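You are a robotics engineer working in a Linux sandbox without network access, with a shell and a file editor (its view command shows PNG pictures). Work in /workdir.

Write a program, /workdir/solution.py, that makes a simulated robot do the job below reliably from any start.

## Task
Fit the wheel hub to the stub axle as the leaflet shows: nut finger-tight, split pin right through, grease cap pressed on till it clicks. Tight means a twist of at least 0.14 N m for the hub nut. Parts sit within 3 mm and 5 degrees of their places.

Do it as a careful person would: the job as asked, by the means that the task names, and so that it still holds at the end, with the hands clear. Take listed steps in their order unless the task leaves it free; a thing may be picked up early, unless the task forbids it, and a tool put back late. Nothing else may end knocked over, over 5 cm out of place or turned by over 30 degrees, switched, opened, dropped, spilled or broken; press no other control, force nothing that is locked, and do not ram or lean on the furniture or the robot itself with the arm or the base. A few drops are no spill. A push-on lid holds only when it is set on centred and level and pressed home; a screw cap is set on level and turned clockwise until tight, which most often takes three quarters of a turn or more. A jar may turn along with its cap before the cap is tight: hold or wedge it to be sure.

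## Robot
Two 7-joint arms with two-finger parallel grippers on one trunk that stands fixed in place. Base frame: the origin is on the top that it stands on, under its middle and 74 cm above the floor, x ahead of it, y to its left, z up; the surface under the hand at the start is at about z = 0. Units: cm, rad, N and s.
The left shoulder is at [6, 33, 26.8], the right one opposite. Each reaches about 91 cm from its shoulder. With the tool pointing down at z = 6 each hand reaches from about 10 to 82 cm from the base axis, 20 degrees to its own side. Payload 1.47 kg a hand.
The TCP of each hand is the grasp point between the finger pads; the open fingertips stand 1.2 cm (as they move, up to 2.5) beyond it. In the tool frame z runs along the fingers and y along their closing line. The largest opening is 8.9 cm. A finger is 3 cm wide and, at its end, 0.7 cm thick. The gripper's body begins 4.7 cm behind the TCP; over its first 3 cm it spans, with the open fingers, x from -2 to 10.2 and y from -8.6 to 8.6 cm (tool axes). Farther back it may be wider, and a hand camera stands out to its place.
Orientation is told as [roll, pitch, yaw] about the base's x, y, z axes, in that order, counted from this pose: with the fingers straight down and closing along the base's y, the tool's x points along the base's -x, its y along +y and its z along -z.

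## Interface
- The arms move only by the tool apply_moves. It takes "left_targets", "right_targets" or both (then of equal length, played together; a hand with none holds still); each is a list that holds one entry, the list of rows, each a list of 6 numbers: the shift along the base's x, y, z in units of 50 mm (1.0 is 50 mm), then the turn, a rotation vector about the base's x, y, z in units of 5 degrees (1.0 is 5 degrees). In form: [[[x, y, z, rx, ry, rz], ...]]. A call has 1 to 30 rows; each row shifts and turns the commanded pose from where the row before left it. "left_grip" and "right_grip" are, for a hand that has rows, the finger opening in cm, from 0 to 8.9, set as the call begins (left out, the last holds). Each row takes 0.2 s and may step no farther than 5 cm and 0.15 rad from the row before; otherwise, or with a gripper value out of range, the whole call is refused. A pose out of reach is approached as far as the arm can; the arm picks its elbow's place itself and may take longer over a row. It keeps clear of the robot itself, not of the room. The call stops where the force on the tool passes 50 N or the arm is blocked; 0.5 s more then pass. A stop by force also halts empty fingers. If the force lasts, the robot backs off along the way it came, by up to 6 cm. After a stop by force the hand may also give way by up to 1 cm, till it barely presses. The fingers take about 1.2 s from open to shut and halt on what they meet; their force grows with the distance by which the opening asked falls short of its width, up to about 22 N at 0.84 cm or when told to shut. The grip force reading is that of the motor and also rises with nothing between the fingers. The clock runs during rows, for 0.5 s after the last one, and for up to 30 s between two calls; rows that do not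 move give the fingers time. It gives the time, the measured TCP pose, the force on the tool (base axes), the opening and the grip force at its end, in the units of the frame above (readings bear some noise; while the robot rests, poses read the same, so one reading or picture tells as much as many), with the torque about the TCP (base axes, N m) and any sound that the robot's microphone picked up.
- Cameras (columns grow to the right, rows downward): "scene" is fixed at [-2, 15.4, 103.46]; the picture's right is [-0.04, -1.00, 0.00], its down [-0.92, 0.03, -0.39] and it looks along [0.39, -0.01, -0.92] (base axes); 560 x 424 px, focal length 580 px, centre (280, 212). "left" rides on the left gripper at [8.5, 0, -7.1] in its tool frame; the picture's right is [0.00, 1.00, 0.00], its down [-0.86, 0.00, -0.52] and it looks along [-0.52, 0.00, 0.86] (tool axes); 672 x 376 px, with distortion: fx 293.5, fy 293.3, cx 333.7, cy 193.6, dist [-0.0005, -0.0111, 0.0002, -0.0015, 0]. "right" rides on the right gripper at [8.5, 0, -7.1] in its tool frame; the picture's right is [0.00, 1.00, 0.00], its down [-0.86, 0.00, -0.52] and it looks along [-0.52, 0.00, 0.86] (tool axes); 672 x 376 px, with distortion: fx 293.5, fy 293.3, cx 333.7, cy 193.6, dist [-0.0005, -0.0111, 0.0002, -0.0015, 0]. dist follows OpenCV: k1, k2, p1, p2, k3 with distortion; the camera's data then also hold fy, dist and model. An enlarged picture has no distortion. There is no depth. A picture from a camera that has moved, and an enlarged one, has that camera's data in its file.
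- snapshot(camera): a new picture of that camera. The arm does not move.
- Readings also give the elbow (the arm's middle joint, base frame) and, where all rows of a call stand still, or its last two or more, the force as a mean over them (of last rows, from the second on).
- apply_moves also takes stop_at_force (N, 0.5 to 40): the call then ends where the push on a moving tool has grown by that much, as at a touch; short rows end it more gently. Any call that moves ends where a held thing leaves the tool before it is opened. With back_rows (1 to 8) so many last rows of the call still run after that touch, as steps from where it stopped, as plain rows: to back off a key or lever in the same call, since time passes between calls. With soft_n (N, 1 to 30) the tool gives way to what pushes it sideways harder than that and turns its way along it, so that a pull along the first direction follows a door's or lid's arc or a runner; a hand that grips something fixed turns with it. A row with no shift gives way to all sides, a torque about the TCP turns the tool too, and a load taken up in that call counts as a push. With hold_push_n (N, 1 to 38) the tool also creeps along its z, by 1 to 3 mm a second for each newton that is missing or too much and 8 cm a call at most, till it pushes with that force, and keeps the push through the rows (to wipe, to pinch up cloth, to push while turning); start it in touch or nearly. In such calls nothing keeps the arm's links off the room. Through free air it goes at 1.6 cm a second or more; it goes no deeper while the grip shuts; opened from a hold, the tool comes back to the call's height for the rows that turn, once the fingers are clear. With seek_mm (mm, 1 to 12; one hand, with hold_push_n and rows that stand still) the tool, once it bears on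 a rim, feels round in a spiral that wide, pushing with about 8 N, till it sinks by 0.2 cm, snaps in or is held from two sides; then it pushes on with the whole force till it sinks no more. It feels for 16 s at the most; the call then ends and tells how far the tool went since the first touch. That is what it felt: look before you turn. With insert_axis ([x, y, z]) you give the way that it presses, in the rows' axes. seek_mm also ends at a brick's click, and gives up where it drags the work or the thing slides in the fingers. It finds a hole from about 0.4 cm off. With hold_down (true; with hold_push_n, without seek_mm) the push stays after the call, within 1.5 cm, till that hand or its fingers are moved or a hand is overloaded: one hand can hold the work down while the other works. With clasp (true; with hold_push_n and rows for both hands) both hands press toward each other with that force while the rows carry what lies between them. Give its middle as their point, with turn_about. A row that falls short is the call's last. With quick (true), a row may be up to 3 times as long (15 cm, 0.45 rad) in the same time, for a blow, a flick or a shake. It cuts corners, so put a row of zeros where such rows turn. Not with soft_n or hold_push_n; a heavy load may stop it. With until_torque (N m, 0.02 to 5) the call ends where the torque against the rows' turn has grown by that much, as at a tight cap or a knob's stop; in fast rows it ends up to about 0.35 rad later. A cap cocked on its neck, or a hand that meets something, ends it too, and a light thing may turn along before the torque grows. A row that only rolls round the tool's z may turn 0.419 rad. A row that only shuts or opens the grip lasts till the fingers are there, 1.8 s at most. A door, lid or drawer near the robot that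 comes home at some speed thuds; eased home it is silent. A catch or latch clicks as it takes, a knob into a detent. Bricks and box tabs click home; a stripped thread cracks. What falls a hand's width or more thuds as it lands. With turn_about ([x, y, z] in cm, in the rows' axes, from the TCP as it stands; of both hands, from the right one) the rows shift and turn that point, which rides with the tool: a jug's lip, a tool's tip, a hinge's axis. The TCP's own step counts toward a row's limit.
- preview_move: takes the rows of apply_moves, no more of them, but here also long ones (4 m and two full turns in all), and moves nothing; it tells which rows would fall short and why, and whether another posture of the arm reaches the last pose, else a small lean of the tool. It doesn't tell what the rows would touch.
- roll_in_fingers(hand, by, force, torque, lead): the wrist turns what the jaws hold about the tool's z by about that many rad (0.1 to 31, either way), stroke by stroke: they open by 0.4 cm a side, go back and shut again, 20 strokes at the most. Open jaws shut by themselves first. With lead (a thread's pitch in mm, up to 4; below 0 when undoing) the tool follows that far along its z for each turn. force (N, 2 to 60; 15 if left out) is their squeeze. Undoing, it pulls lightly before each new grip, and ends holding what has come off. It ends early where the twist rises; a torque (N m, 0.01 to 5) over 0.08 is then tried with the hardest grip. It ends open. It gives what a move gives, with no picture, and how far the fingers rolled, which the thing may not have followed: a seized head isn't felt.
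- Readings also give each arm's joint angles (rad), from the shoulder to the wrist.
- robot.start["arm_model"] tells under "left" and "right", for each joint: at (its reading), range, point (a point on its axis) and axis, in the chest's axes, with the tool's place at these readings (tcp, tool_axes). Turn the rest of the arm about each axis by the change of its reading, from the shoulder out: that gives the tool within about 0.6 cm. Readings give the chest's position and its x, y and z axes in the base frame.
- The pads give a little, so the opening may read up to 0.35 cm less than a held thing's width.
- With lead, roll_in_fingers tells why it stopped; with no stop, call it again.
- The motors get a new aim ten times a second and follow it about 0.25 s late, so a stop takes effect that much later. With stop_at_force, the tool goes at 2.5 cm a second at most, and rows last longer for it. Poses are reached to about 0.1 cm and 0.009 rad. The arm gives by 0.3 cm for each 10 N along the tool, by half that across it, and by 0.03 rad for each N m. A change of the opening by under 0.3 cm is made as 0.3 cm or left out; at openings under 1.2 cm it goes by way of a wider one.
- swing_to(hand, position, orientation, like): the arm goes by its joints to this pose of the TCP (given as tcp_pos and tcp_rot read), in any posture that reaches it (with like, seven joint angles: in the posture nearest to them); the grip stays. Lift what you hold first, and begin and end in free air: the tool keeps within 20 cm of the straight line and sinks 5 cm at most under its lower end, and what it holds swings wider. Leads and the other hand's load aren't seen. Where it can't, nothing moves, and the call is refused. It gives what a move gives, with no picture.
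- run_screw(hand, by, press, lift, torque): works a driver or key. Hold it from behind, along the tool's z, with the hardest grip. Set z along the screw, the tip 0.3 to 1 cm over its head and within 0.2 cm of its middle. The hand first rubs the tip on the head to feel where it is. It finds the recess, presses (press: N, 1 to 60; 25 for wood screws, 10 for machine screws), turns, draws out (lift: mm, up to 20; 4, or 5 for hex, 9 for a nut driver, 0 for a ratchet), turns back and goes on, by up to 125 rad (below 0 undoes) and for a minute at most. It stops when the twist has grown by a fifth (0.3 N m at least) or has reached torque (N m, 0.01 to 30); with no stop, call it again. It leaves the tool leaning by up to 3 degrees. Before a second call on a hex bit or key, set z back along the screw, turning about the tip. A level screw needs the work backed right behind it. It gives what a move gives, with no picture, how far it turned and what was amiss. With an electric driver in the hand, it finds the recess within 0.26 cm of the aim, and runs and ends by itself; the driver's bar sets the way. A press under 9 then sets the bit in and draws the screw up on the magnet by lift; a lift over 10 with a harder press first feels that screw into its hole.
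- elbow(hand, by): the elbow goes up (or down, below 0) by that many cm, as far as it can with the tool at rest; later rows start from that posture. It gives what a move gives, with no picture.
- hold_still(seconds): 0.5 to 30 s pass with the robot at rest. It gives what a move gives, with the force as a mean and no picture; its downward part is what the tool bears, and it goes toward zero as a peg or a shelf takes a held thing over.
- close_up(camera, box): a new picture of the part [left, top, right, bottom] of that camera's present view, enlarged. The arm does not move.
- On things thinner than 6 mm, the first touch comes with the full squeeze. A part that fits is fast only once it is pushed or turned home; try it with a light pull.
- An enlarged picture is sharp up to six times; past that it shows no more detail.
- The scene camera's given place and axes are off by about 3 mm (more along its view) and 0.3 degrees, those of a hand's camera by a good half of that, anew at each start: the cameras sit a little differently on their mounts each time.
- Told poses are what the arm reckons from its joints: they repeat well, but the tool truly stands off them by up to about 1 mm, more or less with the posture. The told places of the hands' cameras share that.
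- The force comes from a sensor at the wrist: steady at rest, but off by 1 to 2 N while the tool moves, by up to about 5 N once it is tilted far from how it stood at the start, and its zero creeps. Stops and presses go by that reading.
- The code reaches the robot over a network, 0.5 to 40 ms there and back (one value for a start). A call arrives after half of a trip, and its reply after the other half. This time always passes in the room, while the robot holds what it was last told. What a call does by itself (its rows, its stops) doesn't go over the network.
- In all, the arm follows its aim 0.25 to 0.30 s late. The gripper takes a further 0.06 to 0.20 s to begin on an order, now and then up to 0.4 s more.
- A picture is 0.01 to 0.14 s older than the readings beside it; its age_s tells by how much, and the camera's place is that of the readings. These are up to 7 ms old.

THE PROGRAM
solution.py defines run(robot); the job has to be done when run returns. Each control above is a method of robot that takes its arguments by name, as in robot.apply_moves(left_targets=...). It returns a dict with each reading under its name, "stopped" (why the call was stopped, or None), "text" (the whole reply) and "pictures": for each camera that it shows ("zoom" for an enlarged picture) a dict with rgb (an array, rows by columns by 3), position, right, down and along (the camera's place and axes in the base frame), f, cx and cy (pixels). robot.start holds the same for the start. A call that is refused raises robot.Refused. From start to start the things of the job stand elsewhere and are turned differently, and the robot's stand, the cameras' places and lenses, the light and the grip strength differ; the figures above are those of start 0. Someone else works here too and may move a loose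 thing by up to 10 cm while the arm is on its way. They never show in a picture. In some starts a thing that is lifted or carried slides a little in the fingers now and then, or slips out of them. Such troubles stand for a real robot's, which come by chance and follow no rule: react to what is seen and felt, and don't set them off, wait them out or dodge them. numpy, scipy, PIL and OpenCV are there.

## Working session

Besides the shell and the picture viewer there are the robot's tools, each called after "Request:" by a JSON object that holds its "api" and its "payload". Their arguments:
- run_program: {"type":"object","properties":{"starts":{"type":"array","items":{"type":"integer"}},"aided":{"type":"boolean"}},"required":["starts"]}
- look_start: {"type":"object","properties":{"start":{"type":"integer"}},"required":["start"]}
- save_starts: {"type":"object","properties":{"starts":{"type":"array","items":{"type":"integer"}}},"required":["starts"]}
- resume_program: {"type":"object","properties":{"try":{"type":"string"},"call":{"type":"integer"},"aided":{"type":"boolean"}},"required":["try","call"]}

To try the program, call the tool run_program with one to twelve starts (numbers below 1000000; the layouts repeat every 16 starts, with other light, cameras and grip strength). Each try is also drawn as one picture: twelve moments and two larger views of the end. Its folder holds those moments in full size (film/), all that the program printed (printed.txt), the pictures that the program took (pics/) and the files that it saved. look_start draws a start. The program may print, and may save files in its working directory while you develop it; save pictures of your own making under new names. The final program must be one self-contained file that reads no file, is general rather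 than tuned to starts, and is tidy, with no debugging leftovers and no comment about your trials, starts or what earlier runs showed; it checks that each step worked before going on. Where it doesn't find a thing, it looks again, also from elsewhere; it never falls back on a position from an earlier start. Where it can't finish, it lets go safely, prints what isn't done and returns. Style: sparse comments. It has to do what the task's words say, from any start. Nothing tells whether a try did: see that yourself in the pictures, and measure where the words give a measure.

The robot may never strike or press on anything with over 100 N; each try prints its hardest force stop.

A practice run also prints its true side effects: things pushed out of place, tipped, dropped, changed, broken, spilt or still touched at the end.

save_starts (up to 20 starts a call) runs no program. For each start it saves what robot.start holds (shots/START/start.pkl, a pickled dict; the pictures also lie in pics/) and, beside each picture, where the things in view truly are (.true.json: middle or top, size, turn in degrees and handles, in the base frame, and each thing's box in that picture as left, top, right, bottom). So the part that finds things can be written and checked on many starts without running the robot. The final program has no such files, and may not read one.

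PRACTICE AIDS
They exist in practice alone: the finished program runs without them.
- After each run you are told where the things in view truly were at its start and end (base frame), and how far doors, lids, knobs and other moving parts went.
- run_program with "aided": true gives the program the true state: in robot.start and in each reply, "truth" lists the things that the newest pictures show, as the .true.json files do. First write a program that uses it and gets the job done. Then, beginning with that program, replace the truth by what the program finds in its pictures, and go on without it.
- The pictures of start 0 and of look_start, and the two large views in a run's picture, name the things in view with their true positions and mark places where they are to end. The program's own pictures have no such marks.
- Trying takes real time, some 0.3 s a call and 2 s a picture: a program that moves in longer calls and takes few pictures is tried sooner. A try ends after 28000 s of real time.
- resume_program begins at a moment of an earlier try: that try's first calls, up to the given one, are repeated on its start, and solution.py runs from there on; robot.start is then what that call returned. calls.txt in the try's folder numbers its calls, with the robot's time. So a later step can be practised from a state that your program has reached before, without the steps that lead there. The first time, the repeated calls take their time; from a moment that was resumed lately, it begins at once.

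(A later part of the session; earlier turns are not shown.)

```bash
cd /workdir && wc -l src/* && cat src/a_geom.py src/f_arm.py
```

```text
   68 src/a_geom.py
  224 src/b_view.py
  173 src/c_parts.py
  114 src/d_find.py
   92 src/e_room.py
  197 src/f_arm.py
  180 src/g_bench.py
  448 src/h_job.py
 1496 total
"""Fits a wheel hub to a stub axle. Units: cm, rad, N."""
from dataclasses import dataclass
from itertools import product

import cv2
import numpy as np
from scipy import ndimage
from scipy.optimize import least_squares
from scipy.spatial.transform import Rotation

PI = np.pi
UP = np.array([0.0, 0.0, 1.0])
TOOL_DOWN = np.diag([-1.0, 1.0, -1.0])


class Trouble(Exception):
    """A step did not work."""


class Lost(Trouble):
    """A part is nowhere to be seen."""


# ---------------------------------------------------------------- geometry

def wrap(angle, period=2 * PI):
    return (angle + period / 2) % period - period / 2


def heading(angle):
    return np.array([np.cos(angle), np.sin(angle), 0.0])


def bearing(vector):
    return float(np.arctan2(vector[1], vector[0]))


def flat(vector):
    return float(np.hypot(vector[0], vector[1]))


def at_height(point, z):
    return np.array([point[0], point[1], z], float)


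def turned(vector):
    return Rotation.from_rotvec(vector).as_matrix()


def turn_between(start, end):
    return Rotation.from_matrix(end @ start.T).as_rotvec()


def tool_axes(yaw, lean=0.0):
    """Fingers down, the camera looking along yaw; a lean above 0 lowers the camera's side."""
    return turned(UP * yaw) @ turned([0.0, -lean, 0.0]) @ TOOL_DOWN


def yaw_and_lean(axes):
    yaw = bearing(axes[:, 1]) - PI / 2
    return yaw, float(np.arctan2(axes[:, 2] @ heading(yaw), -axes[2, 2]))


def tip_reach(opening):
    """How far the fingertips stand beyond the TCP."""
    return np.sqrt(5.5 ** 2 - (opening / 2 - 0.9) ** 2) - 2.98



# ---------------------------------------------------------------- the arms

ROW_SHIFT, ROW_TURN = 5.0, np.radians(5)
SHOULDER_HEIGHT, WRIST_BACK, WRIST_OFFSET, WRIST_RANGE = 26.8, 24.7, 7.6, 2.9
UPPER_ARM, FOREARM = np.array([29.3, 5.25]), np.array([34.25, 7.75])
STRETCH, LINK_RADIUS = (10.5, 63.5), 5.5
WIDE_OPEN = 8.9


def steps_between(start, start_axes, end, end_axes, step):
    shift, turn = end - start, turn_between(start_axes, end_axes)
    count = int(max(1, np.ceil(np.linalg.norm(shift) / step), np.ceil(np.linalg.norm(turn) / 0.14)))
    return [np.r_[shift, turn] / count] * count


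class Arm:
    """One arm with its camera. It keeps track of the commanded pose, which the rows build on."""

    def __init__(self, robot, side):
        self.robot, self.side = robot, side
        self.base = np.array([6.0, 33.0 if side == "left" else -33.0, 0.0])
        self.mirror = np.array([-1, 1, -1, 1, -1, 1, -1]) if side == "left" else np.ones(7)
        self.readings = robot.start
        self.aim, self.aim_axes = self.position, self.axes
        self.lens = robot.start["pictures"][side]
        place, axes = camera_pose(self.lens)
        self.mount = self.axes.T @ (place - self.position), self.axes.T @ axes
        self.mount_error = np.zeros(6)
        self.bench = bench_tint(self.lens["rgb"])
        self.home = self.base + 25 * heading(bearing(self.position - self.base)) + 60 * UP
        self.axle = None

    def reading(self, name):
        return np.array(self.readings[f"{self.side}_{name}"], float)

    @property
    def position(self):
        return self.reading("tcp_pos")

    @property
    def axes(self):
        return Rotation.from_euler("xyz", self.reading("tcp_rot")).as_matrix() @ TOOL_DOWN

    @property
    def opening(self):
        return float(self.reading("opening"))

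    @property
    def stopped(self):
        return self.readings.get("stopped")

    def play(self, steps, grip=None, **options):
        """Plays steps (shift in cm, turn in rad); tells whether they ran through."""
        if grip is not None:
            options[f"{self.side}_grip"] = float(np.clip(grip, 0, WIDE_OPEN))
        for first in range(0, len(steps), 30):
            part = np.array(steps[first:first + 30], float)
            rows = (part / np.repeat([ROW_SHIFT, ROW_TURN], 3)).tolist()
            self.readings = self.robot.apply_moves(**{f"{self.side}_targets": [rows]}, **options)
            start, shift = self.aim, part[:, :3].sum(0)
            self.aim = start + shift
            for step in part:
                self.aim_axes = turned(step[3:]) @ self.aim_axes
            if self.stopped or "hold_push_n" in options or not self.at(self.aim, self.aim_axes, 0.5):
                if "on the row's line" in (self.stopped or "") and shift.any():
                    self.aim = start + shift * ((self.position - start) @ shift) / (shift @ shift)
                if not self.at(self.aim, self.aim_axes, 0.25):
                    self.aim = self.position
                if not self.at(self.position, self.aim_axes, 0.25):
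                    self.aim_axes = self.axes
                return False
        return True

    def at(self, position, axes, within):
        turn = np.linalg.norm(turn_between(self.axes, axes))
        return np.linalg.norm(self.position - position) < within and turn < within / 12

    def move(self, position=None, axes=None, grip=None, step=3.0, **options):
        """Goes in a straight line; tells whether it got there."""
        end = self.aim if position is None else position, self.aim_axes if axes is None else axes
        return self.play(steps_between(self.aim, self.aim_axes, *end, step), grip, **options)

    def shift(self, by, **options):
        return self.move(self.aim + by, **options)

    def roll(self, angle, step=0.4, rise=0.0, **options):
        count = int(max(1, np.ceil(abs(angle) / step)))
        return self.play([np.array([0, 0, rise, 0, 0, angle]) / count] * count, **options)

    def grip(self, opening):
        self.play([np.zeros(6)], opening)

    @property
    def wrist_roll(self):
        """The last joint's angle; it grows as the tool rolls clockwise, seen from above."""
        return self.reading("joint angles")[6] * self.mirror[6]

    def polar(self, position, axes):
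        """A pose as the wrist's azimuth, distance and height about the arm's base, its roll and the tool's lean."""
        wrist = position - WRIST_BACK * axes[:, 2] - self.base
        yaw, lean = yaw_and_lean(axes)
        return np.array([bearing(wrist), flat(wrist), wrist[2], wrap(bearing(wrist) - yaw - PI), lean])

    def from_polar(self, azimuth, distance, height, roll, lean):
        axes = tool_axes(azimuth - roll - PI, lean)
        return self.base + distance * heading(azimuth) + height * UP + WRIST_BACK * axes[:, 2], axes

    def posture(self, position, axes):
        """Joint angles for the pose with the arm in one upright plane, points along the arm, and its stretch."""
        azimuth, distance, height, roll, _ = self.polar(position, axes)
        pitch = np.arctan2(axes[:, 2] @ heading(azimuth), -axes[2, 2])
        out = distance - WRIST_OFFSET * np.cos(pitch)
        up = height - WRIST_OFFSET * np.sin(pitch) - SHOULDER_HEIGHT
        a, b, stretch = np.linalg.norm(UPPER_ARM), np.linalg.norm(FOREARM), np.hypot(out, up)
        d = np.clip(stretch, b - a + 0.1, a + b - 0.1)
        rake = np.arctan2(out, up) - np.arccos((a * a + d * d - b * b) / (2 * a * d))
        shoulder = rake - bearing(UPPER_ARM)
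        elbow = np.arccos((a * a + b * b - d * d) / (2 * a * b)) - bearing(UPPER_ARM) - bearing(FOREARM)
        joints = np.array([azimuth, shoulder, 0, PI - elbow, 0, elbow - shoulder - pitch, roll])
        corners = np.array([(0, 0), (a * np.sin(rake), a * np.cos(rake)), (out, up), (distance, height - SHOULDER_HEIGHT)])
        links = np.linspace(corners[:-1], corners[1:], 8).reshape(-1, 2)
        links = self.base + np.outer(links[:, 0], heading(azimuth)) + np.outer(links[:, 1] + SHOULDER_HEIGHT, UP)
        return joints * self.mirror, links, stretch * (1 if out > 0 else -1)

    def can_take(self, position, axes):
        joints, _, stretch = self.posture(position, axes)
        return STRETCH[0] < stretch < STRETCH[1] and abs(joints[6]) <= WRIST_RANGE

    def clearance(self, position, axes, points, solids):
        """The least gap between the solids and the arm, or the points that ride with its tool."""
        own_base = column(self.base, 6.8, SHOULDER_HEIGHT + 6)
        return min(clearance(position + points @ axes.T, solids + [own_base]),
                   clearance(self.posture(position, axes)[1], solids) - LINK_RADIUS)

    def solids(self):
        """This arm as something that the other has to keep clear of."""
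        return [column(self.base, 8.0, 60), column(self.position, 11.0, 110, self.position[2] - 3)]

    def arc(self, position, axes, height):
        """Poses round the arm's base, at that height, from over the present pose to over the given one."""
        start = self.polar(at_height(self.aim, height), self.aim_axes)
        end = self.polar(at_height(position, height), axes)
        change = np.abs(end - start)
        turn = abs((end - start) @ [1, 0, 0, -1, 0]) + change[4]
        length = np.hypot(change[0] * max(start[1], end[1]), change[1]) + WRIST_BACK * change[4]
        count = int(max(length / 3.5, turn / 0.13)) + 1
        way = np.linspace(start, end, count + 1)
        ceiling = SHOULDER_HEIGHT + np.sqrt(np.maximum((STRETCH[1] - 1) ** 2 - (way[:, 1] - WRIST_OFFSET) ** 2, 0))
        ends = [self.polar(self.aim, self.aim_axes)[2], self.polar(position, axes)[2]]
        way[:, 2] = np.minimum(way[:, 2], np.maximum(ceiling, min(ends)))
        return [self.from_polar(*values) for values in way]

    def follow(self, poses, **options):
        poses = [(self.aim, self.aim_axes)] + poses
        return self.play([step for a, b in zip(poses, poses[1:]) for step in steps_between(*a, *b, 4.5)], **options)

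    def swing(self, position, axes):
        """Goes there by the joints, ending with the arm in one upright plane; tells whether it got there."""
        try:
            self.readings = self.robot.swing_to(
                hand=self.side, position=position.tolist(), like=self.posture(position, axes)[0].tolist(),
                orientation=Rotation.from_matrix(axes @ TOOL_DOWN).as_euler("xyz").tolist())
        except self.robot.Refused:
            return False
        there = self.at(position, axes, 0.4)
        self.aim, self.aim_axes = (position, axes) if there else (self.position, self.axes)
        return there and not self.stopped

    def straighten(self):
        """Brings the elbow back into the arm's plane and the wrist off its stop, where they have strayed."""
        pose = self.polar(self.aim, self.aim_axes)
        if abs(self.reading("joint angles")[2]) > 0.2 or abs(self.wrist_roll - pose[3]) > 0.5:
            pose[3] = np.clip(pose[3], -WRIST_RANGE, WRIST_RANGE)
            self.swing(*self.from_polar(*pose))

    def outward_yaw(self, point):
        """The yaw that puts the camera on the far side of the point, with the wrist in the middle of its range."""
        return bearing(point - self.base) + PI

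    def holding(self):
        return self.opening > 0.5 and self.reading("finger_force") > 1.0

    def view(self, picture):
        pose = self.position + self.axes @ self.mount[0], self.axes @ self.mount[1]
        return View(picture, pose, self.mount_error, self.bench)

    def snapshot(self):
        return self.view(self.robot.snapshot(camera=self.side)["pictures"][self.side])

    def close_up(self, point, half):
        """An enlarged picture that shows at least half cm round the point."""
        whole = self.view(self.lens)
        halves = whole.size / 2 * np.clip(half * whole.scale(point) / (whole.size[1] / 2), 1 / 6, 1)
        middle = np.clip(whole.project(point), halves, whole.size - halves)
        box = np.round(np.r_[middle - halves, middle + halves]).astype(int).tolist()
        return self.view(self.robot.close_up(camera=self.side, box=box)["pictures"]["zoom"])
```

```bash
cd /workdir && cat src/g_bench.py src/e_room.py
```

```text
# ---------------------------------------------------------------- getting about and finding things

class Bench:
    """What is known of the bench, and the ways of the arms over it."""

    def __init__(self, robot):
        self.arms = [Arm(robot, side) for side in ("left", "right")]
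        self.axle, self.hole = None, 0.0
        self.room, self.stack, self.rest = list(CAMERA_MAST), [], []
        self.loose, self.to_fit, self.fitted = {}, list(ORDER), []
        self.load = np.zeros((0, 3))

    def other(self, arm):
        return self.arms[arm is self.arms[0]]

    def obstacles(self, arm, without=None):
        loose = [solid_of(thing) for thing in self.loose.values() if thing is not without]
        rest = self.rest if without is None or without.foot[2] < RIB_TOP / 2 else []
        return self.room + self.stack + loose + rest + self.other(arm).solids()

    def travel(self, position, axes, grip=None):
        """Rises as far as needed, goes round to the pose and comes down on it."""
        arm = self.arm
        solids = self.obstacles(arm)
        points = np.vstack([hand_points([arm.opening, grip or arm.opening]), self.load])
        lowest = max(arm.aim[2], position[2])
        ways = [arm.arc(position, axes, height) for height in np.arange(lowest, max(lowest + 1, 42), 3.0)]
        gaps = [min(arm.clearance(*pose, points, solids) for pose in way[1:]) for way in ways]
        enough = min(1.5, max(gaps) - 0.2)
        way = next(way for way, gap in zip(ways, gaps) if gap >= enough)
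        there = way[0][0][2] - arm.aim[2] < 0.1 or arm.move(way[0][0])
        there = there and arm.follow(way[1:], grip=grip)
        if there:
            arm.straighten()
        if not (there and (arm.at(position, axes, 0.15) or arm.move(position, axes))):
            raise Trouble(f"the {arm.side} arm was held up on its way")

    def park(self):
        self.travel(self.arm.home, tool_axes(self.arm.outward_yaw(self.arm.home)))

    def use(self, arm):
        """Hands the work over to that arm."""
        if arm is not self.arm:
            self.park()
            self.arm = arm
        if arm.axle is None:
            arm.straighten()
            self.calibrate()

    def find_fixtures(self):
        """Draws both arms back, then finds the axle, the leaflet and the wall."""
        for arm in self.arms:
            arm.move(arm.home)
        views = []
        for yaw, lean in ((0, 0), (0, -0.3), (0.6, -0.1), (-0.6, -0.1)):
            for arm in self.arms:
                if views[1:] and not arm.move(arm.home, tool_axes(yaw, lean)):
                    arm.swing(arm.home, tool_axes(yaw, lean))
                views.append(arm.snapshot())
            if self.find_axle(views[-2:]) and self.find_leaflet(views):
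                break
        else:
            raise Trouble("the stub axle and its leaflet were not found")
        before = self.axle + 10 * heading(self.hole + PI / 2)
        self.arm = min(self.arms, key=lambda arm: flat(before - arm.base))
        self.use(self.arm)

    def find_axle(self, views):
        for guess in plate_candidates(views):
            if self.axle is None:
                _, arm = max(zip(views, self.arms), key=lambda pair: pair[0].prospect(guess))
                foot, hole, quality = fit_axle(arm.close_up(guess + 5 * UP, 11), guess)
                if quality > 0.5:
                    self.axle, self.hole = foot, hole
        return self.axle is not None

    def find_leaflet(self, views):
        """Also settles the way of the pin: from the right, as one faces the leaflet."""
        middle, facing, quality = fit_leaflet(views, self.axle)
        if quality < 0.12:
            return False
        self.hole = facing - PI / 2 + wrap(self.hole - facing + PI / 2, PI)
        out = heading(self.hole + PI / 2)
        back_edge = min(np.percentile(view.onto(np.argwhere(view.bare)[:, ::-1], 0) @ out, 0.5) for view in views[:2])
        wall = np.clip(back_edge, middle @ out - 20, middle @ out - LEAFLET_HALF_DEPTH)
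        self.room += [leaflet_solid(middle, facing), Solid(out[None], np.array([wall + 1]))]
        return True

    def calibrate(self):
        """Looks at the axle from several sides to learn where it is for this arm and how the camera sits."""
        arm, views = self.arm, []
        for roll, height in ((0.0, 23), (1.9, 17.5), (0.8, 22), (0.0, 17.5), (-1.9, 17.5), (-0.8, 22)):
            self.travel(self.axle + height * UP, tool_axes(arm.outward_yaw(self.axle) - roll), WIDE_OPEN)
            views.append(arm.close_up(self.axle + 8 * UP, 5.5))
        covered_by = [(radius, thing.foot[2] + z, side) for thing in self.fitted if thing.kind is not PIN
                      for radius, z, side in thing.kind.rims][-4:]
        axle = adjust(views, self.axle, self.hole, covered_by)[1]
        axle[2] = self.touch(axle + AXLE_TOP * UP) - AXLE_TOP
        arm.mount_error, arm.axle, turn = adjust(views, axle, self.hole, covered_by)
        self.axle, self.hole = at_height(arm.axle, 0), self.hole + turn
        self.stack[:4] = [upright(self.axle, [6.0] * 4, 1.2, yaw=self.hole),
                          upright(self.axle, [4.6, 5.0] * 2, 4.3, yaw=self.hole),
                          column(self.axle, 1.4, 9.0), column(self.axle, 0.9, AXLE_TOP)]
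        arm.shift(3 * UP, grip=WIDE_OPEN)

    def touch(self, point):
        """The height at which the shut fingertips meet something at about that point."""
        arm = self.arm
        yaw = yaw_and_lean(arm.aim_axes)[0]
        arm.move(at_height(point, max(arm.aim[2], point[2] + 5)), tool_axes(yaw))
        arm.grip(0)
        arm.move(point + (tip_reach(0) + 0.7) * UP)
        if arm.shift(-1.4 * UP, step=0.1, stop_at_force=2.5):
            raise Trouble("nothing was felt under the fingertips")
        return arm.position[2] - tip_reach(0)

    def viewpoints(self, near):
        """Places to look from: over where a thing was, over the axle, then along the bench with either arm."""
        along, out = heading(self.hole), heading(self.hole + PI / 2)
        first = self.arm
        if near is not None:
            for roll in (0.0, 2.0, -2.0):
                yaw = first.outward_yaw(near) - roll
                yield first, at_height(near - 5 * heading(yaw), 27), tool_axes(yaw)
        for arm in (first, self.other(first)):
            for place in (0 * UP, 22 * along + 8 * out, -22 * along + 8 * out, 42 * along + 10 * out, -42 * along + 10 * out):
                for roll in (-2.36, -0.79, 0.79, 2.36):
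                    yield arm, self.axle + place + 33 * UP, tool_axes(arm.outward_yaw(self.axle + place) - roll)

    def find(self, kinds, near=None):
        """Looks from one place after another till these parts are found."""
        for arm, position, axes in list(self.viewpoints(near))[:14]:
            if all(kind in self.loose for kind in kinds):
                break
            points = hand_points([WIDE_OPEN])
            if arm.can_take(position, axes) and arm.clearance(position, axes, points, self.obstacles(arm)) > 1:
                try:
                    self.use(arm)
                    self.travel(position, axes, WIDE_OPEN)
                except Trouble:
                    continue
                self.look_round()

    def look_round(self):
        """Takes a close look at everything in view that is not known yet."""
        arm = self.arm
        known = self.room[:-1] + self.stack + [solid_of(thing) for thing in self.loose.values()]
        known += [column(each.base, 7.0, 30) for each in self.arms]
        if all(kind in self.loose or kind not in self.to_fit for kind in (WASHER, PIN)):
            known += self.rest
        for middle, size in unexplained(arm.snapshot(), known):
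            view = arm.close_up(middle, size + 2.5)
            self.note_rest(view)
            things = [recognise(view, kind, middle, size + 1.5) for kind in self.to_fit]
            taken = []
            for thing in sorted(things, key=lambda thing: -thing.quality):
                taken_up = any(flat(thing.middle - other.middle) < max(thing.radius, other.radius) for other in taken)
                if thing.quality > 0.42 and not taken_up:
                    taken.append(thing)
                    self.note(thing)

    def note(self, thing):
        for other in list(self.loose.values()):
            if other.kind is not thing.kind and flat(thing.middle - other.middle) < max(thing.radius, other.radius):
                if other.quality > thing.quality:
                    return
                del self.loose[other.kind]
        if thing.kind not in self.loose or thing.quality > self.loose[thing.kind].quality - 0.15:
            self.loose[thing.kind] = thing

    def note_rest(self, view):
        blue = ndimage.binary_opening(view.blue, iterations=2)
        if blue.sum() > 500:
            places = view.onto(np.argwhere(blue)[::5, ::-1], 0.6)
            middle, sides, degrees = cv2.minAreaRect(places[:, :2].astype(np.float32))
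            if 8 < max(sides) < 13:
                self.rest = [upright(at_height(middle, 0), np.tile(sides, 2) / 2, RIB_TOP, yaw=np.radians(degrees))]


# ---------------------------------------------------------------- what is in the way

@dataclass
class Solid:
    """A convex body: all that lies behind its planes."""
    normals: np.ndarray
    offsets: np.ndarray

    def distance(self, points):
        return (points @ self.normals.T - self.offsets).max(-1)

    def hit_by(self, origin, rays, margin, within=np.inf):
        slopes = rays @ self.normals.T
        lengths = (self.offsets + margin - self.normals @ origin) / np.where(slopes == 0, 1e-9, slopes)
        return np.where(slopes < 0, lengths, 0).max(1) < np.where(slopes < 0, within, lengths).min(1)

    def hides(self, origin, points):
        return self.hit_by(origin, points - origin, 0, 0.995)


def upright(centre, reaches, top, bottom=-1.0, yaw=0.0):
    """An upright prism whose sides, evenly turned, lie that far from the centre."""
    sides = np.array([heading(yaw + 2 * PI * k / len(reaches)) for k in range(len(reaches))])
    return Solid(np.vstack([sides, UP, -UP]), np.r_[sides @ centre + reaches, top, -bottom])


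def column(centre, radius, top, bottom=-1.0):
    return upright(centre, [radius] * 12, top, bottom)


def solid_of(thing):
    return column(thing.middle, thing.radius, thing.foot[2] + thing.kind.height)


def leaflet_solid(middle, facing):
    ahead, across = heading(facing), heading(facing + PI / 2)
    slope = np.arctan2(LEAFLET_HALF_DEPTH, LEAFLET_HEIGHT)
    faces = [side * ahead * np.cos(slope) + UP * np.sin(slope) for side in (1, -1)]
    normals = np.array(faces + [across, -across, UP, -UP])
    reaches = [LEAFLET_HALF_DEPTH * np.cos(slope)] * 2 + [LEAFLET_HALF_WIDTH] * 2 + [LEAFLET_HEIGHT, -1.0]
    return Solid(normals, normals @ middle + reaches + 1.2)


CAMERA_MAST = [column(np.zeros(3), 4.5, 6), upright(np.zeros(3), [5.5, 4.5, 11, 4.5], 13), column(np.zeros(3), 2.5, 110)]


def block(xs, ys, zs):
    return np.stack(np.meshgrid(xs, ys, zs), -1).reshape(-1, 3)


HAND_BODY = np.vstack([block(np.linspace(-2, 10.2, 10), np.linspace(-8.6, 8.6, 13), [-4.6, -7.6]),
                       block(np.linspace(-4.5, 11, 8), np.linspace(-9, 9, 9), [-9.5, -13]),
                       block([-5, 0, 5], [-5, 0, 5], [-17, -21])])
FINGER_THICKNESS = [(0.0, 0.7), (0.8, 0.7), (1.6, 1.4), (2.8, 2.1), (4.0, 2.8), (5.2, 3.4), (6.0, 4.2)]


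def hand_points(openings):
    """Points on the hand, in its own frame, with the fingers at each of the openings."""
    points = [HAND_BODY]
    for opening in openings:
        for above, thickness in FINGER_THICKNESS:
            across = opening / 2 + np.linspace(0, thickness, 3)
            points.append(block(np.linspace(-1.5, 1.5, 5), np.r_[across, -across], [tip_reach(opening) - above]))
    return np.vstack(points)


def clearance(points, solids):
    return min((solid.distance(points).min() for solid in solids), default=np.inf)


def unexplained(view, solids):
    """Patches on the bench that none of the solids accounts for, each as its middle and its size in cm."""
    odd = ~view.bare[::2, ::2]
    rows, columns = np.nonzero(odd)
    rays = view.rays(2 * np.c_[columns, rows])
    odd[rows, columns] = ~np.any([solid.hit_by(view.place, rays, 0.4) for solid in solids], axis=0)
    labels, count = ndimage.label(ndimage.binary_dilation(odd), np.ones((3, 3)))
    patches = []
    for label in range(1, count + 1):
        patch = labels == label
        pixels = 2.0 * np.argwhere(patch & odd)[:, ::-1]
        if len(pixels) < 5 or not view.holds(pixels, 3).all():
            continue
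        places = view.onto(pixels, 1.0)
        middle = (places.min(0) + places.max(0)) / 2
        size = np.linalg.norm(places - middle, axis=1).max()
        around = view.bare[::2, ::2][ndimage.binary_dilation(patch, iterations=2) & ~patch]
        if 0.5 < size < 16 and view.scale(middle) > 3.5 and around.mean() > 0.25:
            patches.append((middle, size))
    return patches
```

```bash
cd /workdir && cat src/h_job.py
```

```text
# ---------------------------------------------------------------- taking and holding

FINGER_HALF_WIDTH, PALM, HOVER = 1.5, 4.4, 7.0


@dataclass
class Grasp:
    """A way to take a part; turn counts from the part's yaw where that matters, shift goes towards the camera."""
    arm: Arm
    turn: float
    lean: float
    shift: float

    def yaw(self, thing):
        return self.turn + (thing.yaw if thing.kind.marks else 0)

    def slant(self):
        """How much higher than their lowest corner the fingertips cross the part."""
        return (FINGER_HALF_WIDTH + self.shift * np.sign(self.lean)) * abs(np.sin(self.lean))

    def pose(self, thing):
        kind, axes = thing.kind, tool_axes(self.yaw(thing), self.lean)
        crossing = thing.foot + (kind.tips[0] + self.slant()) * UP
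        return crossing + axes @ [self.shift, 0, -tip_reach(kind.squeeze or kind.width)], axes

    def resembles(self, other):
        return self.arm is other.arm and self.lean == other.lean and abs(wrap(self.turn - other.turn)) < 0.6


def grasps(arm, kind):
    """The ways to take such a part, each with what speaks against it."""
    if kind is PIN:
        ways = [(0, 0, 1.25), (PI, 0, -1.25), (0, -0.15, 1.25), (PI, 0.15, -1.25)]
    else:
        turns = np.arange(0, 2 * PI, PI / 2 if kind is HUB else PI / 36)
        shifts = (0,) if kind is HUB else (0, 0.4, 0.8, -0.4, -0.8)
        ways = product(turns, (0, 0.1, 0.2, 0.3, 0.4, -0.12), shifts)
    for way in ways:
        grasp = Grasp(arm, *way)
        if kind.tips[0] + grasp.slant() <= kind.tips[1]:
            askew = abs(wrap(grasp.turn, PI / 3)) if kind is NUT else 0.1 * grasp.turn if kind is PIN else 0
            yield 8 * abs(grasp.lean) + (kind is not PIN) * abs(grasp.shift) + 6 * askew, grasp


def open_for(kind):
    return kind.width + (1.2 if kind.radius < 2.6 or kind is HUB else 1.5)


@dataclass
class Hold:
    """How a part sits in the hand: its foot and its axes in the tool's frame."""
    kind: Kind
    offset: np.ndarray
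    axes: np.ndarray

    def foot(self, arm):
        return arm.position + arm.axes @ self.offset

    def tool_pose(self, foot, yaw):
        """Where the tool has to be for the part to stand upright there."""
        axes = turned(UP * yaw) @ self.axes.T
        return foot - axes @ self.offset, axes

    def points(self):
        if self.kind is PIN:
            return self.offset + LEGS.points[::6] @ self.axes.T
        return self.offset + circles([(radius, z, 0) for radius, z in self.kind.profile], count=16).points @ self.axes.T


def refine(view, kind, foot, axes, frame, spread, shape=np.eye(3), hidden_by=None):
    """Fits the part's pose; spread bounds its shifts and tilts along the frame's axes and its turn about its own."""
    outline = kind.outline(view, foot, axes)
    outline = Outline(outline.points @ shape, outline.tangents @ shape)
    if hidden_by:
        outline = outline.pick(~hidden_by.hides(view.place, foot + outline.points @ axes.T))

    def pose(v):
        return foot + frame @ v[:3], turned(frame[:, :2] @ v[3:5]) @ axes @ turned(UP * v[5])

    fitted = pose(fit(view, outline, pose, np.maximum(spread, 1e-4), (0.08, 0.05, 0.03, 0.02))[0])
    return sharpness(view, outline, *fitted), *fitted


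def measure_hold(arm, view, hold):
    """The hold as the picture shows it now, or None where the part does not show between the fingers."""
    kind, foot, axes = hold.kind, hold.foot(arm), arm.axes @ hold.axes
    ahead, across, down = arm.axes.T
    squash = arm.opening / kind.width if kind.squeeze else 1
    shape = hold.axes.T @ np.diag([1, squash, 1]) @ hold.axes
    rims = kind.outline(view, foot, axes) if kind is PIN else circles(kind.rims, bearing((view.place - foot) @ axes))
    rims = Outline(rims.points @ shape, rims.tangents @ shape)

    def attempt(along, sink, pitch, tilt):
        pitched, found = turned(across * pitch) @ axes, foot
        for span, step in ((along, 0.1), (0.1, 0.03)):
            feet = lattice(found, (span, min(span, sink)), step, ahead, down)
            found = feet[search(view, rims, feet, 0.6 * step, pitched).argmax()]
        if kind.marks:
            turns = np.linspace(-0.2, 0.2, 21) if kind in (PIN, HUB) else np.arange(-0.5, 0.5, 0.03) * kind.period
            pitched = max((pitched @ turned(UP * turn) for turn in turns),
                          key=lambda turn: search(view, kind.marks, [found], 0.04, turn)[0])
        spread = [along, 0.06, max(sink, 0.02), 0, tilt, 0.1 * bool(kind.marks)]
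        return refine(view, kind, found, pitched, arm.axes, spread, shape)

    as_taken = attempt(1.2 if kind is PIN else 0.2, 0, 0, 0.005)
    slid = max((attempt(1.2, 1.0, pitch, 0.1) for pitch in (0, 0.15, -0.15, 0.35, -0.35)), key=lambda entry: entry[0])
    quality, foot, axes = slid if slid[0] > as_taken[0] + 0.12 else as_taken
    return Hold(kind, arm.axes.T @ (foot - arm.position), arm.axes.T @ axes) if quality > 0.3 else None


# ---------------------------------------------------------------- the job

NUT_SEAT, THREAD_LEAD, TIGHT = 10.7, 0.15, 0.27
HUB_TOP = HUB.seat + HUB.height
PIN_PAST_MIDDLE = 0.16


class Job(Bench):
    def __init__(self, robot):
        super().__init__(robot)
        self.way_back = None

    def plan_grasp(self, thing, tried):
        """The best way to take the thing, with either arm."""
        kind, ways = thing.kind, []
        for arm in self.arms:
            outward = arm.outward_yaw(thing.foot)
            for cost, grasp in grasps(arm, kind):
                roll = abs(wrap(outward - grasp.yaw(thing)))
                cost += 0.15 * roll + 3 * sum(grasp.resembles(other) for other in tried)
                ways.append((cost + (0 if arm is self.arm else 1.5 if arm.axle is not None else 2.5), grasp))
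        points = hand_points([open_for(kind), kind.width])
        solids = {arm: self.obstacles(arm, thing) for arm in self.arms}
        if self.arm.position[2] < 50:
            solids[self.other(self.arm)][-1] = column(self.arm.home, 11.0, 110, 57)
        least, best = np.inf, None
        for cost, grasp in sorted(ways, key=lambda way: way[0]):
            if cost >= least:
                break
            arm, (position, axes) = grasp.arm, grasp.pose(thing)
            hover = position - HOVER * axes[:, 2]
            if not (arm.can_take(position, axes) and arm.can_take(hover, axes)):
                continue
            crowding = 0
            for place in (position, (position + hover) / 2, hover, hover + 4 * UP, hover + 8 * UP):
                gap = arm.clearance(place, axes, points, solids[arm])
                crowding = max(crowding, np.interp(gap, [-0.6, 0, 0.3, 0.8, 2], [30, 8, 3, 0.8, 0], left=np.inf))
                if cost + crowding >= least:
                    break
            else:
                least, best = cost + crowding, grasp
        if best is None:
            raise Trouble(f"there is no room to take the {kind.name}")
        return best

    def approach(self, kind, tried):
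        """Brings the open hand over the part and looks at it closely; gives the part and the grasp."""
        place = self.arm.position
        for _ in range(5):
            self.find([kind], place)
            if kind not in self.loose:
                raise Lost(f"the {kind.name} was not found")
            thing = self.loose[kind]
            grasp = self.plan_grasp(thing, tried)
            tried.append(grasp)
            self.use(grasp.arm)
            position, axes = grasp.pose(thing)
            self.travel(position - HOVER * axes[:, 2], axes, open_for(kind))
            view = self.arm.close_up(thing.middle + kind.height * 0.6 * UP, max(thing.radius, 2) + 1.3)
            seen = recognise(view, kind, thing.foot, 1.4, 0.02 if kind is PIN else 0.15)
            if seen.quality > 0.35:
                if kind.marks:
                    seen.yaw = thing.yaw + wrap(seen.yaw - thing.yaw, kind.period)
                self.loose[kind] = seen
                if flat(seen.foot - thing.foot) < 0.6 and abs(seen.yaw - thing.yaw) < 0.2:
                    return seen, grasp
            else:
                place = self.loose.pop(kind).middle
            tried.pop()
        raise Trouble(f"the {kind.name} was not where it had been seen")

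    def pick(self, kind, tried):
        thing, grasp = self.approach(kind, tried)
        arm = self.arm
        position, axes = grasp.pose(thing)
        down, draw_in = axes[:, 2], tip_reach(kind.squeeze or kind.width) - tip_reach(open_for(kind))
        if not arm.move(position - (HOVER - 1) * down, axes):
            raise Trouble(f"the hand could not get at the {kind.name}")
        feel = draw_in + 0.45 if kind.tips[0] == 0 else 0
        through = (arm.move(position - 0.5 * down, step=0.5, stop_at_force=5)
                   and arm.move(position + feel * down, step=0.12, stop_at_force=2.5))
        short = (position - arm.position) @ down + draw_in
        if not through and (not arm.stopped or short > 0.35 + draw_in):
            arm.shift(-HOVER * down)
            del self.loose[kind]
            raise Trouble(f"the hand could not get at the {kind.name}")
        if not through:
            arm.shift(-max(draw_in + 0.04, 0) * down * (kind is not PIN))
            if feel:
                thing.foot[2] += short * abs(down[2])
        elif feel:
            arm.move(position)
        arm.grip(kind.squeeze)
        del self.loose[kind]
        self.way_back = arm.aim, arm.aim_axes
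        offset = arm.axes.T @ (thing.foot - arm.position) * [1, 0, 1]
        hold = Hold(kind, offset, arm.axes.T @ turned(UP * (thing.yaw if kind.marks else grasp.yaw(thing))))
        if not arm.holding() or not -0.8 < arm.opening - (kind.squeeze or kind.width) < 0.5:
            arm.grip(open_for(kind))
            arm.shift(-HOVER * down)
            raise Trouble(f"the fingers missed the {kind.name}")
        self.load = hold.points()
        if not arm.shift(-HOVER * down, step=1.5):
            raise Trouble(f"the {kind.name} could not be lifted")
        return hold

    def put_back(self):
        """Sets down what the hand holds, where it came from if that can be reached, and lets go."""
        arm = self.arm
        if self.way_back and arm.opening > 0.5:
            position, axes = self.way_back
            try:
                self.travel(position - HOVER * axes[:, 2], axes)
                arm.move(position, step=0.3, stop_at_force=3)
            except Trouble:
                arm.move(at_height(arm.aim, 2.5), step=0.5, stop_at_force=3)
            arm.grip(arm.opening + 1.2)
            arm.shift(-HOVER * arm.axes[:, 2])
        self.way_back, self.load = None, np.zeros((0, 3))

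    def check_hold(self, hold):
        arm, kind = self.arm, hold.kind
        if arm.holding():
            centre = hold.foot(arm) + arm.axes @ hold.axes @ [EYE_TO_MIDDLE * (kind is PIN), 0, kind.height * 0.6]
            hold = measure_hold(arm, arm.close_up(centre, max(kind.radius, 2.0) + 0.8), hold)
            if hold:
                return hold
        raise Trouble(f"the {kind.name} is not in the hand as it should be")

    def bring(self, hold, place, yaws):
        """Brings the part to place(yaw) at the best of the yaws and measures it there; gives the hold and the yaw."""
        arm = self.arm
        points = hand_points([open_for(hold.kind)])

        def cost(yaw):
            position, axes = hold.tool_pose(place(yaw), yaw)
            gap = arm.clearance(at_height(position, 11), axes, points, self.room)
            roll = abs(arm.polar(position, axes)[3])
            return yaws[yaw] + 0.3 * roll + max(0, 2 - gap) + 50 * (not arm.can_take(position, axes))

        yaw = min(yaws, key=cost)
        self.travel(*hold.tool_pose(place(yaw), yaw))
        return self.line_up(hold, place(yaw), yaw), yaw

    def line_up(self, hold, foot, yaw):
        for _ in range(3):
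            hold = self.check_hold(hold)
            position, axes = hold.tool_pose(foot, yaw)
            close = self.arm.at(position, axes, 0.4)
            self.arm.move(position, axes, step=0.5)
            if close:
                break
        return hold

    def lower(self, hold, yaw):
        """Threads the part down the axle as far as it and the hand can go; where it catches, lines it up anew."""
        arm, kind = self.arm, hold.kind
        over = arm.axle + (AXLE_TOP + 0.8) * UP
        for attempt in range(7):
            aside = 0.1 * (attempt > 1) * heading(1.26 * attempt)
            position, axes = hold.tool_pose(arm.axle + aside + (kind.seat - 0.3) * UP, yaw)
            position[2] = max(position[2], arm.axle[2] + AXLE_TOP - PALM)
            if kind in (SMALL, WASHER):
                position[2] = max(position[2], arm.axle[2] + HUB_TOP + 0.08 - (hand_points([arm.opening]) @ axes[2]).min())
            arm.move(at_height(position, arm.aim[2]))
            for force in (4, 7):
                arm.move(position, step=0.3, stop_at_force=force)
                if arm.position[2] < position[2] + 0.5:
                    return
            arm.move(at_height(arm.aim, hold.tool_pose(over, yaw)[0][2]), step=0.5, stop_at_force=12)
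            hold = self.line_up(hold, over, yaw)
        raise Trouble(f"the {kind.name} does not go down the axle")

    def let_go(self, kind, opening=None):
        self.arm.grip(opening or kind.width + 0.9)
        self.way_back, self.load = None, np.zeros((0, 3))
        self.arm.move(at_height(self.arm.aim, 19), step=1.5)

    def on_axle(self, kind, seat):
        """The part as it shows on the axle, and whether it sits at that height."""
        arm = self.arm
        view = arm.close_up(arm.axle + (seat + kind.height + AXLE_TOP) / 2 * UP, max(kind.radius + 1, (AXLE_TOP - seat) / 2))
        axle = arm.axle if kind is CAP else axle_in(view, arm.axle)
        shaft = None if kind is CAP else column(axle, 0.8, AXLE_TOP)

        def attempt(foot, tilt, spread):
            axes = turned(tilt)
            if kind.marks:
                yaws = np.arange(0, kind.period, 0.02)
                axes = max((axes @ turned(UP * yaw) for yaw in yaws),
                           key=lambda turn: search(view, kind.marks, [foot], 0.05, turn)[0])
            return refine(view, kind, foot, axes, np.eye(3), spread + [0.1 * bool(kind.marks)], hidden_by=shaft)

        def raised(tilt):
            feet = axle + np.outer(np.arange(seat + 0.3, AXLE_TOP, 0.05), UP)
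            scores = search(view, circles(kind.rims, bearing(view.place - axle)), feet, 0.06, turned(tilt))
            return attempt(feet[scores.argmax()], tilt, [0.08, 0.08, 0.2, 0.1, 0.1])

        seated = attempt(place_rims(view, kind.rims, axle + seat * UP, 0), 0 * UP, [0.1, 0.1, 0.05, 0.005, 0.005])
        tilts = [0 * UP] + [0.25 * heading(angle) for angle in np.arange(6) * PI / 3]
        hung = max(map(raised, tilts), key=lambda entry: entry[0])
        quality, foot, axes = seated if seated[0] > hung[0] - 0.1 else hung
        sits = quality > 0.42 and flat(foot - axle) < 0.25 and abs(foot[2] - axle[2] - seat) < 0.25 and flat(axes[:, 2]) < 0.08
        return Thing(kind, foot, bearing(axes[:, 0]), quality), sits

    def slide_on(self, kind, tried):
        """Takes the part, threads it on to the axle and checks that it sits."""
        hold = self.pick(kind, tried)
        yaws = {self.hole + turn: 0 for turn in np.arange(0, 2 * PI - 0.1, kind.period or PI / 2)}
        hold, yaw = self.bring(hold, lambda _: self.arm.axle + (AXLE_TOP + 0.8) * UP, yaws)
        self.lower(hold, yaw)
        self.let_go(kind)
        thing, sits = self.on_axle(kind, kind.seat)
        if not sits:
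            raise Trouble(f"the {kind.name} does not sit in its place")
        return thing

    def tighten(self, nut):
        """Runs the nut down stroke by stroke, then turns it on until the twist is well over what is asked."""
        arm = self.arm
        position, points = arm.axle + (NUT_SEAT + 0.35 + tip_reach(NUT.width)) * UP, hand_points([3.5])
        outward = arm.outward_yaw(arm.axle)
        rolls = np.linspace(-WRIST_RANGE, WRIST_RANGE, 30)
        clear = [arm.clearance(position, tool_axes(outward - roll), points, self.room) > 0 for roll in rolls]
        runs, _ = ndimage.label(clear)
        first, last = rolls[runs == np.bincount(runs, clear).argmax()][[0, -1]] + [0.1, -0.1]
        roll = first + (outward - nut.yaw - first) % NUT.period
        self.travel(position + 3 * UP, tool_axes(outward - roll), 3.5)
        if not arm.move(position, step=0.4, stop_at_force=4):
            raise Trouble("the fingers do not get round the hub nut")
        total, full = 0.0, 2 * PI * (NUT.seat - NUT_SEAT) / THREAD_LEAD
        while total < 1.6 * full:
            arm.grip(0)
            if not arm.holding():
                raise Trouble("the fingers missed the hub nut")
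            slack, stroke = arm.reading("moment")[2], last - roll
            free = arm.roll(-stroke, 0.4 if total + stroke < 0.85 * full else 0.15,
                            -THREAD_LEAD * stroke / (2 * PI), until_torque=0.12)
            tight = not free and self.nip_up(slack)
            now = roll + stroke + wrap(outward - yaw_and_lean(arm.axes)[0] - roll - stroke)
            total += max(now - roll, 0.5)
            arm.grip(3.5)
            if tight:
                arm.move(at_height(arm.aim, 19), step=1.5)
                return
            roll = first + (now - first) % NUT.period
            arm.roll(now - roll, rise=position[2] - arm.aim[2])
            if not arm.at(position, tool_axes(outward - roll), 0.1):
                arm.move(position, tool_axes(outward - roll))
        raise Trouble("the hub nut does not come tight")

    def nip_up(self, slack):
        arm = self.arm
        for _ in range(12):
            arm.play([[0, 0, 0, 0, 0, -0.05]] + [np.zeros(6)] * 2)
            twist = arm.reading("moment")[2] - slack
            if twist > TIGHT or twist < 0.06:
                break
        return twist > 0.18

    def fit_nut(self, tried):
        nut = self.slide_on(NUT, tried)
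        for _ in range(3):
            self.tighten(nut)
            nut, sits = self.on_axle(NUT, NUT_SEAT)
            if sits:
                return nut
        raise Trouble("the hub nut is not down on its washer")

    def fit_pin(self, tried):
        hold = self.pick(PIN, tried)
        arm, axle = self.arm, self.arm.axle

        def eye(yaw, past, height=HOLE_HEIGHT):
            return axle + (past - EYE_TO_MIDDLE) * heading(yaw) + (height - PIN.height / 2) * UP

        hold, yaw = self.bring(hold, lambda yaw: eye(yaw, -4.0, HOLE_HEIGHT + 1.2), {self.hole: 0, self.hole + PI: 5})
        aside = heading(yaw + PI / 2)
        axle = axle_in(arm.close_up(axle + AXLE_TOP * UP, 2), axle)
        for up, left in ((0, 0), (0.15, 0), (-0.15, 0), (0, 0.13), (0, -0.13), (0.3, 0), (-0.28, 0)):
            miss = up * UP + left * aside
            arm.move(*hold.tool_pose(eye(yaw, -3.5) + miss, yaw), step=0.5)
            if arm.move(*hold.tool_pose(eye(yaw, -1.0) + miss, yaw), step=0.15, stop_at_force=4):
                break
        else:
            arm.move(*hold.tool_pose(eye(yaw, -4.0), yaw), step=0.5)
            raise Trouble("the split pin does not go into its hole")
        arm.move(*hold.tool_pose(eye(yaw, PIN_PAST_MIDDLE) + miss, yaw), step=0.12, stop_at_force=4)
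        arm.shift(-0.13 * UP)
        self.let_go(PIN, 1.8)
        arm.close_up(axle + HOLE_HEIGHT * UP, 3)
        return Thing(PIN, eye(yaw, PIN_PAST_MIDDLE), yaw)

    def fit_cap(self, tried):
        cap = self.slide_on(CAP, tried)
        arm = self.arm
        self.touch(arm.axle + (CAP.seat + CAP.height) * UP)
        for force in (12, 22, 32, 38):
            arm.play([np.zeros(6)] * 10, hold_push_n=force)
            clicked = any(sound in arm.readings["text"] for sound in ("snap", "click"))
            if clicked:
                break
        arm.shift(5 * UP, step=1.5)
        if not clicked:
            raise Trouble("the grease cap did not click home")
        return cap

    def fit(self, kind):
        special = {NUT: self.fit_nut, PIN: self.fit_pin, CAP: self.fit_cap}
        tried = []
        for attempts_left in reversed(range(6)):
            try:
                thing = special[kind](tried) if kind in special else self.slide_on(kind, tried)
                break
            except Trouble as trouble:
                self.put_back()
                if not attempts_left or isinstance(trouble, Lost):
                    raise
        self.stack.append(solid_of(thing))
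        self.fitted.append(thing)
        self.to_fit.remove(kind)


def run(robot):
    job = Job(robot)
    try:
        job.find_fixtures()
        job.find(ORDER)
        for kind in ORDER:
            job.fit(kind)
    except Trouble as trouble:
        print(f"Stopped: {trouble}. Not fitted: {', '.join(kind.name for kind in job.to_fit)}.")
    try:
        job.park()
    except Trouble as trouble:
        print(f"The hand is not drawn back all the way: {trouble}.")
```

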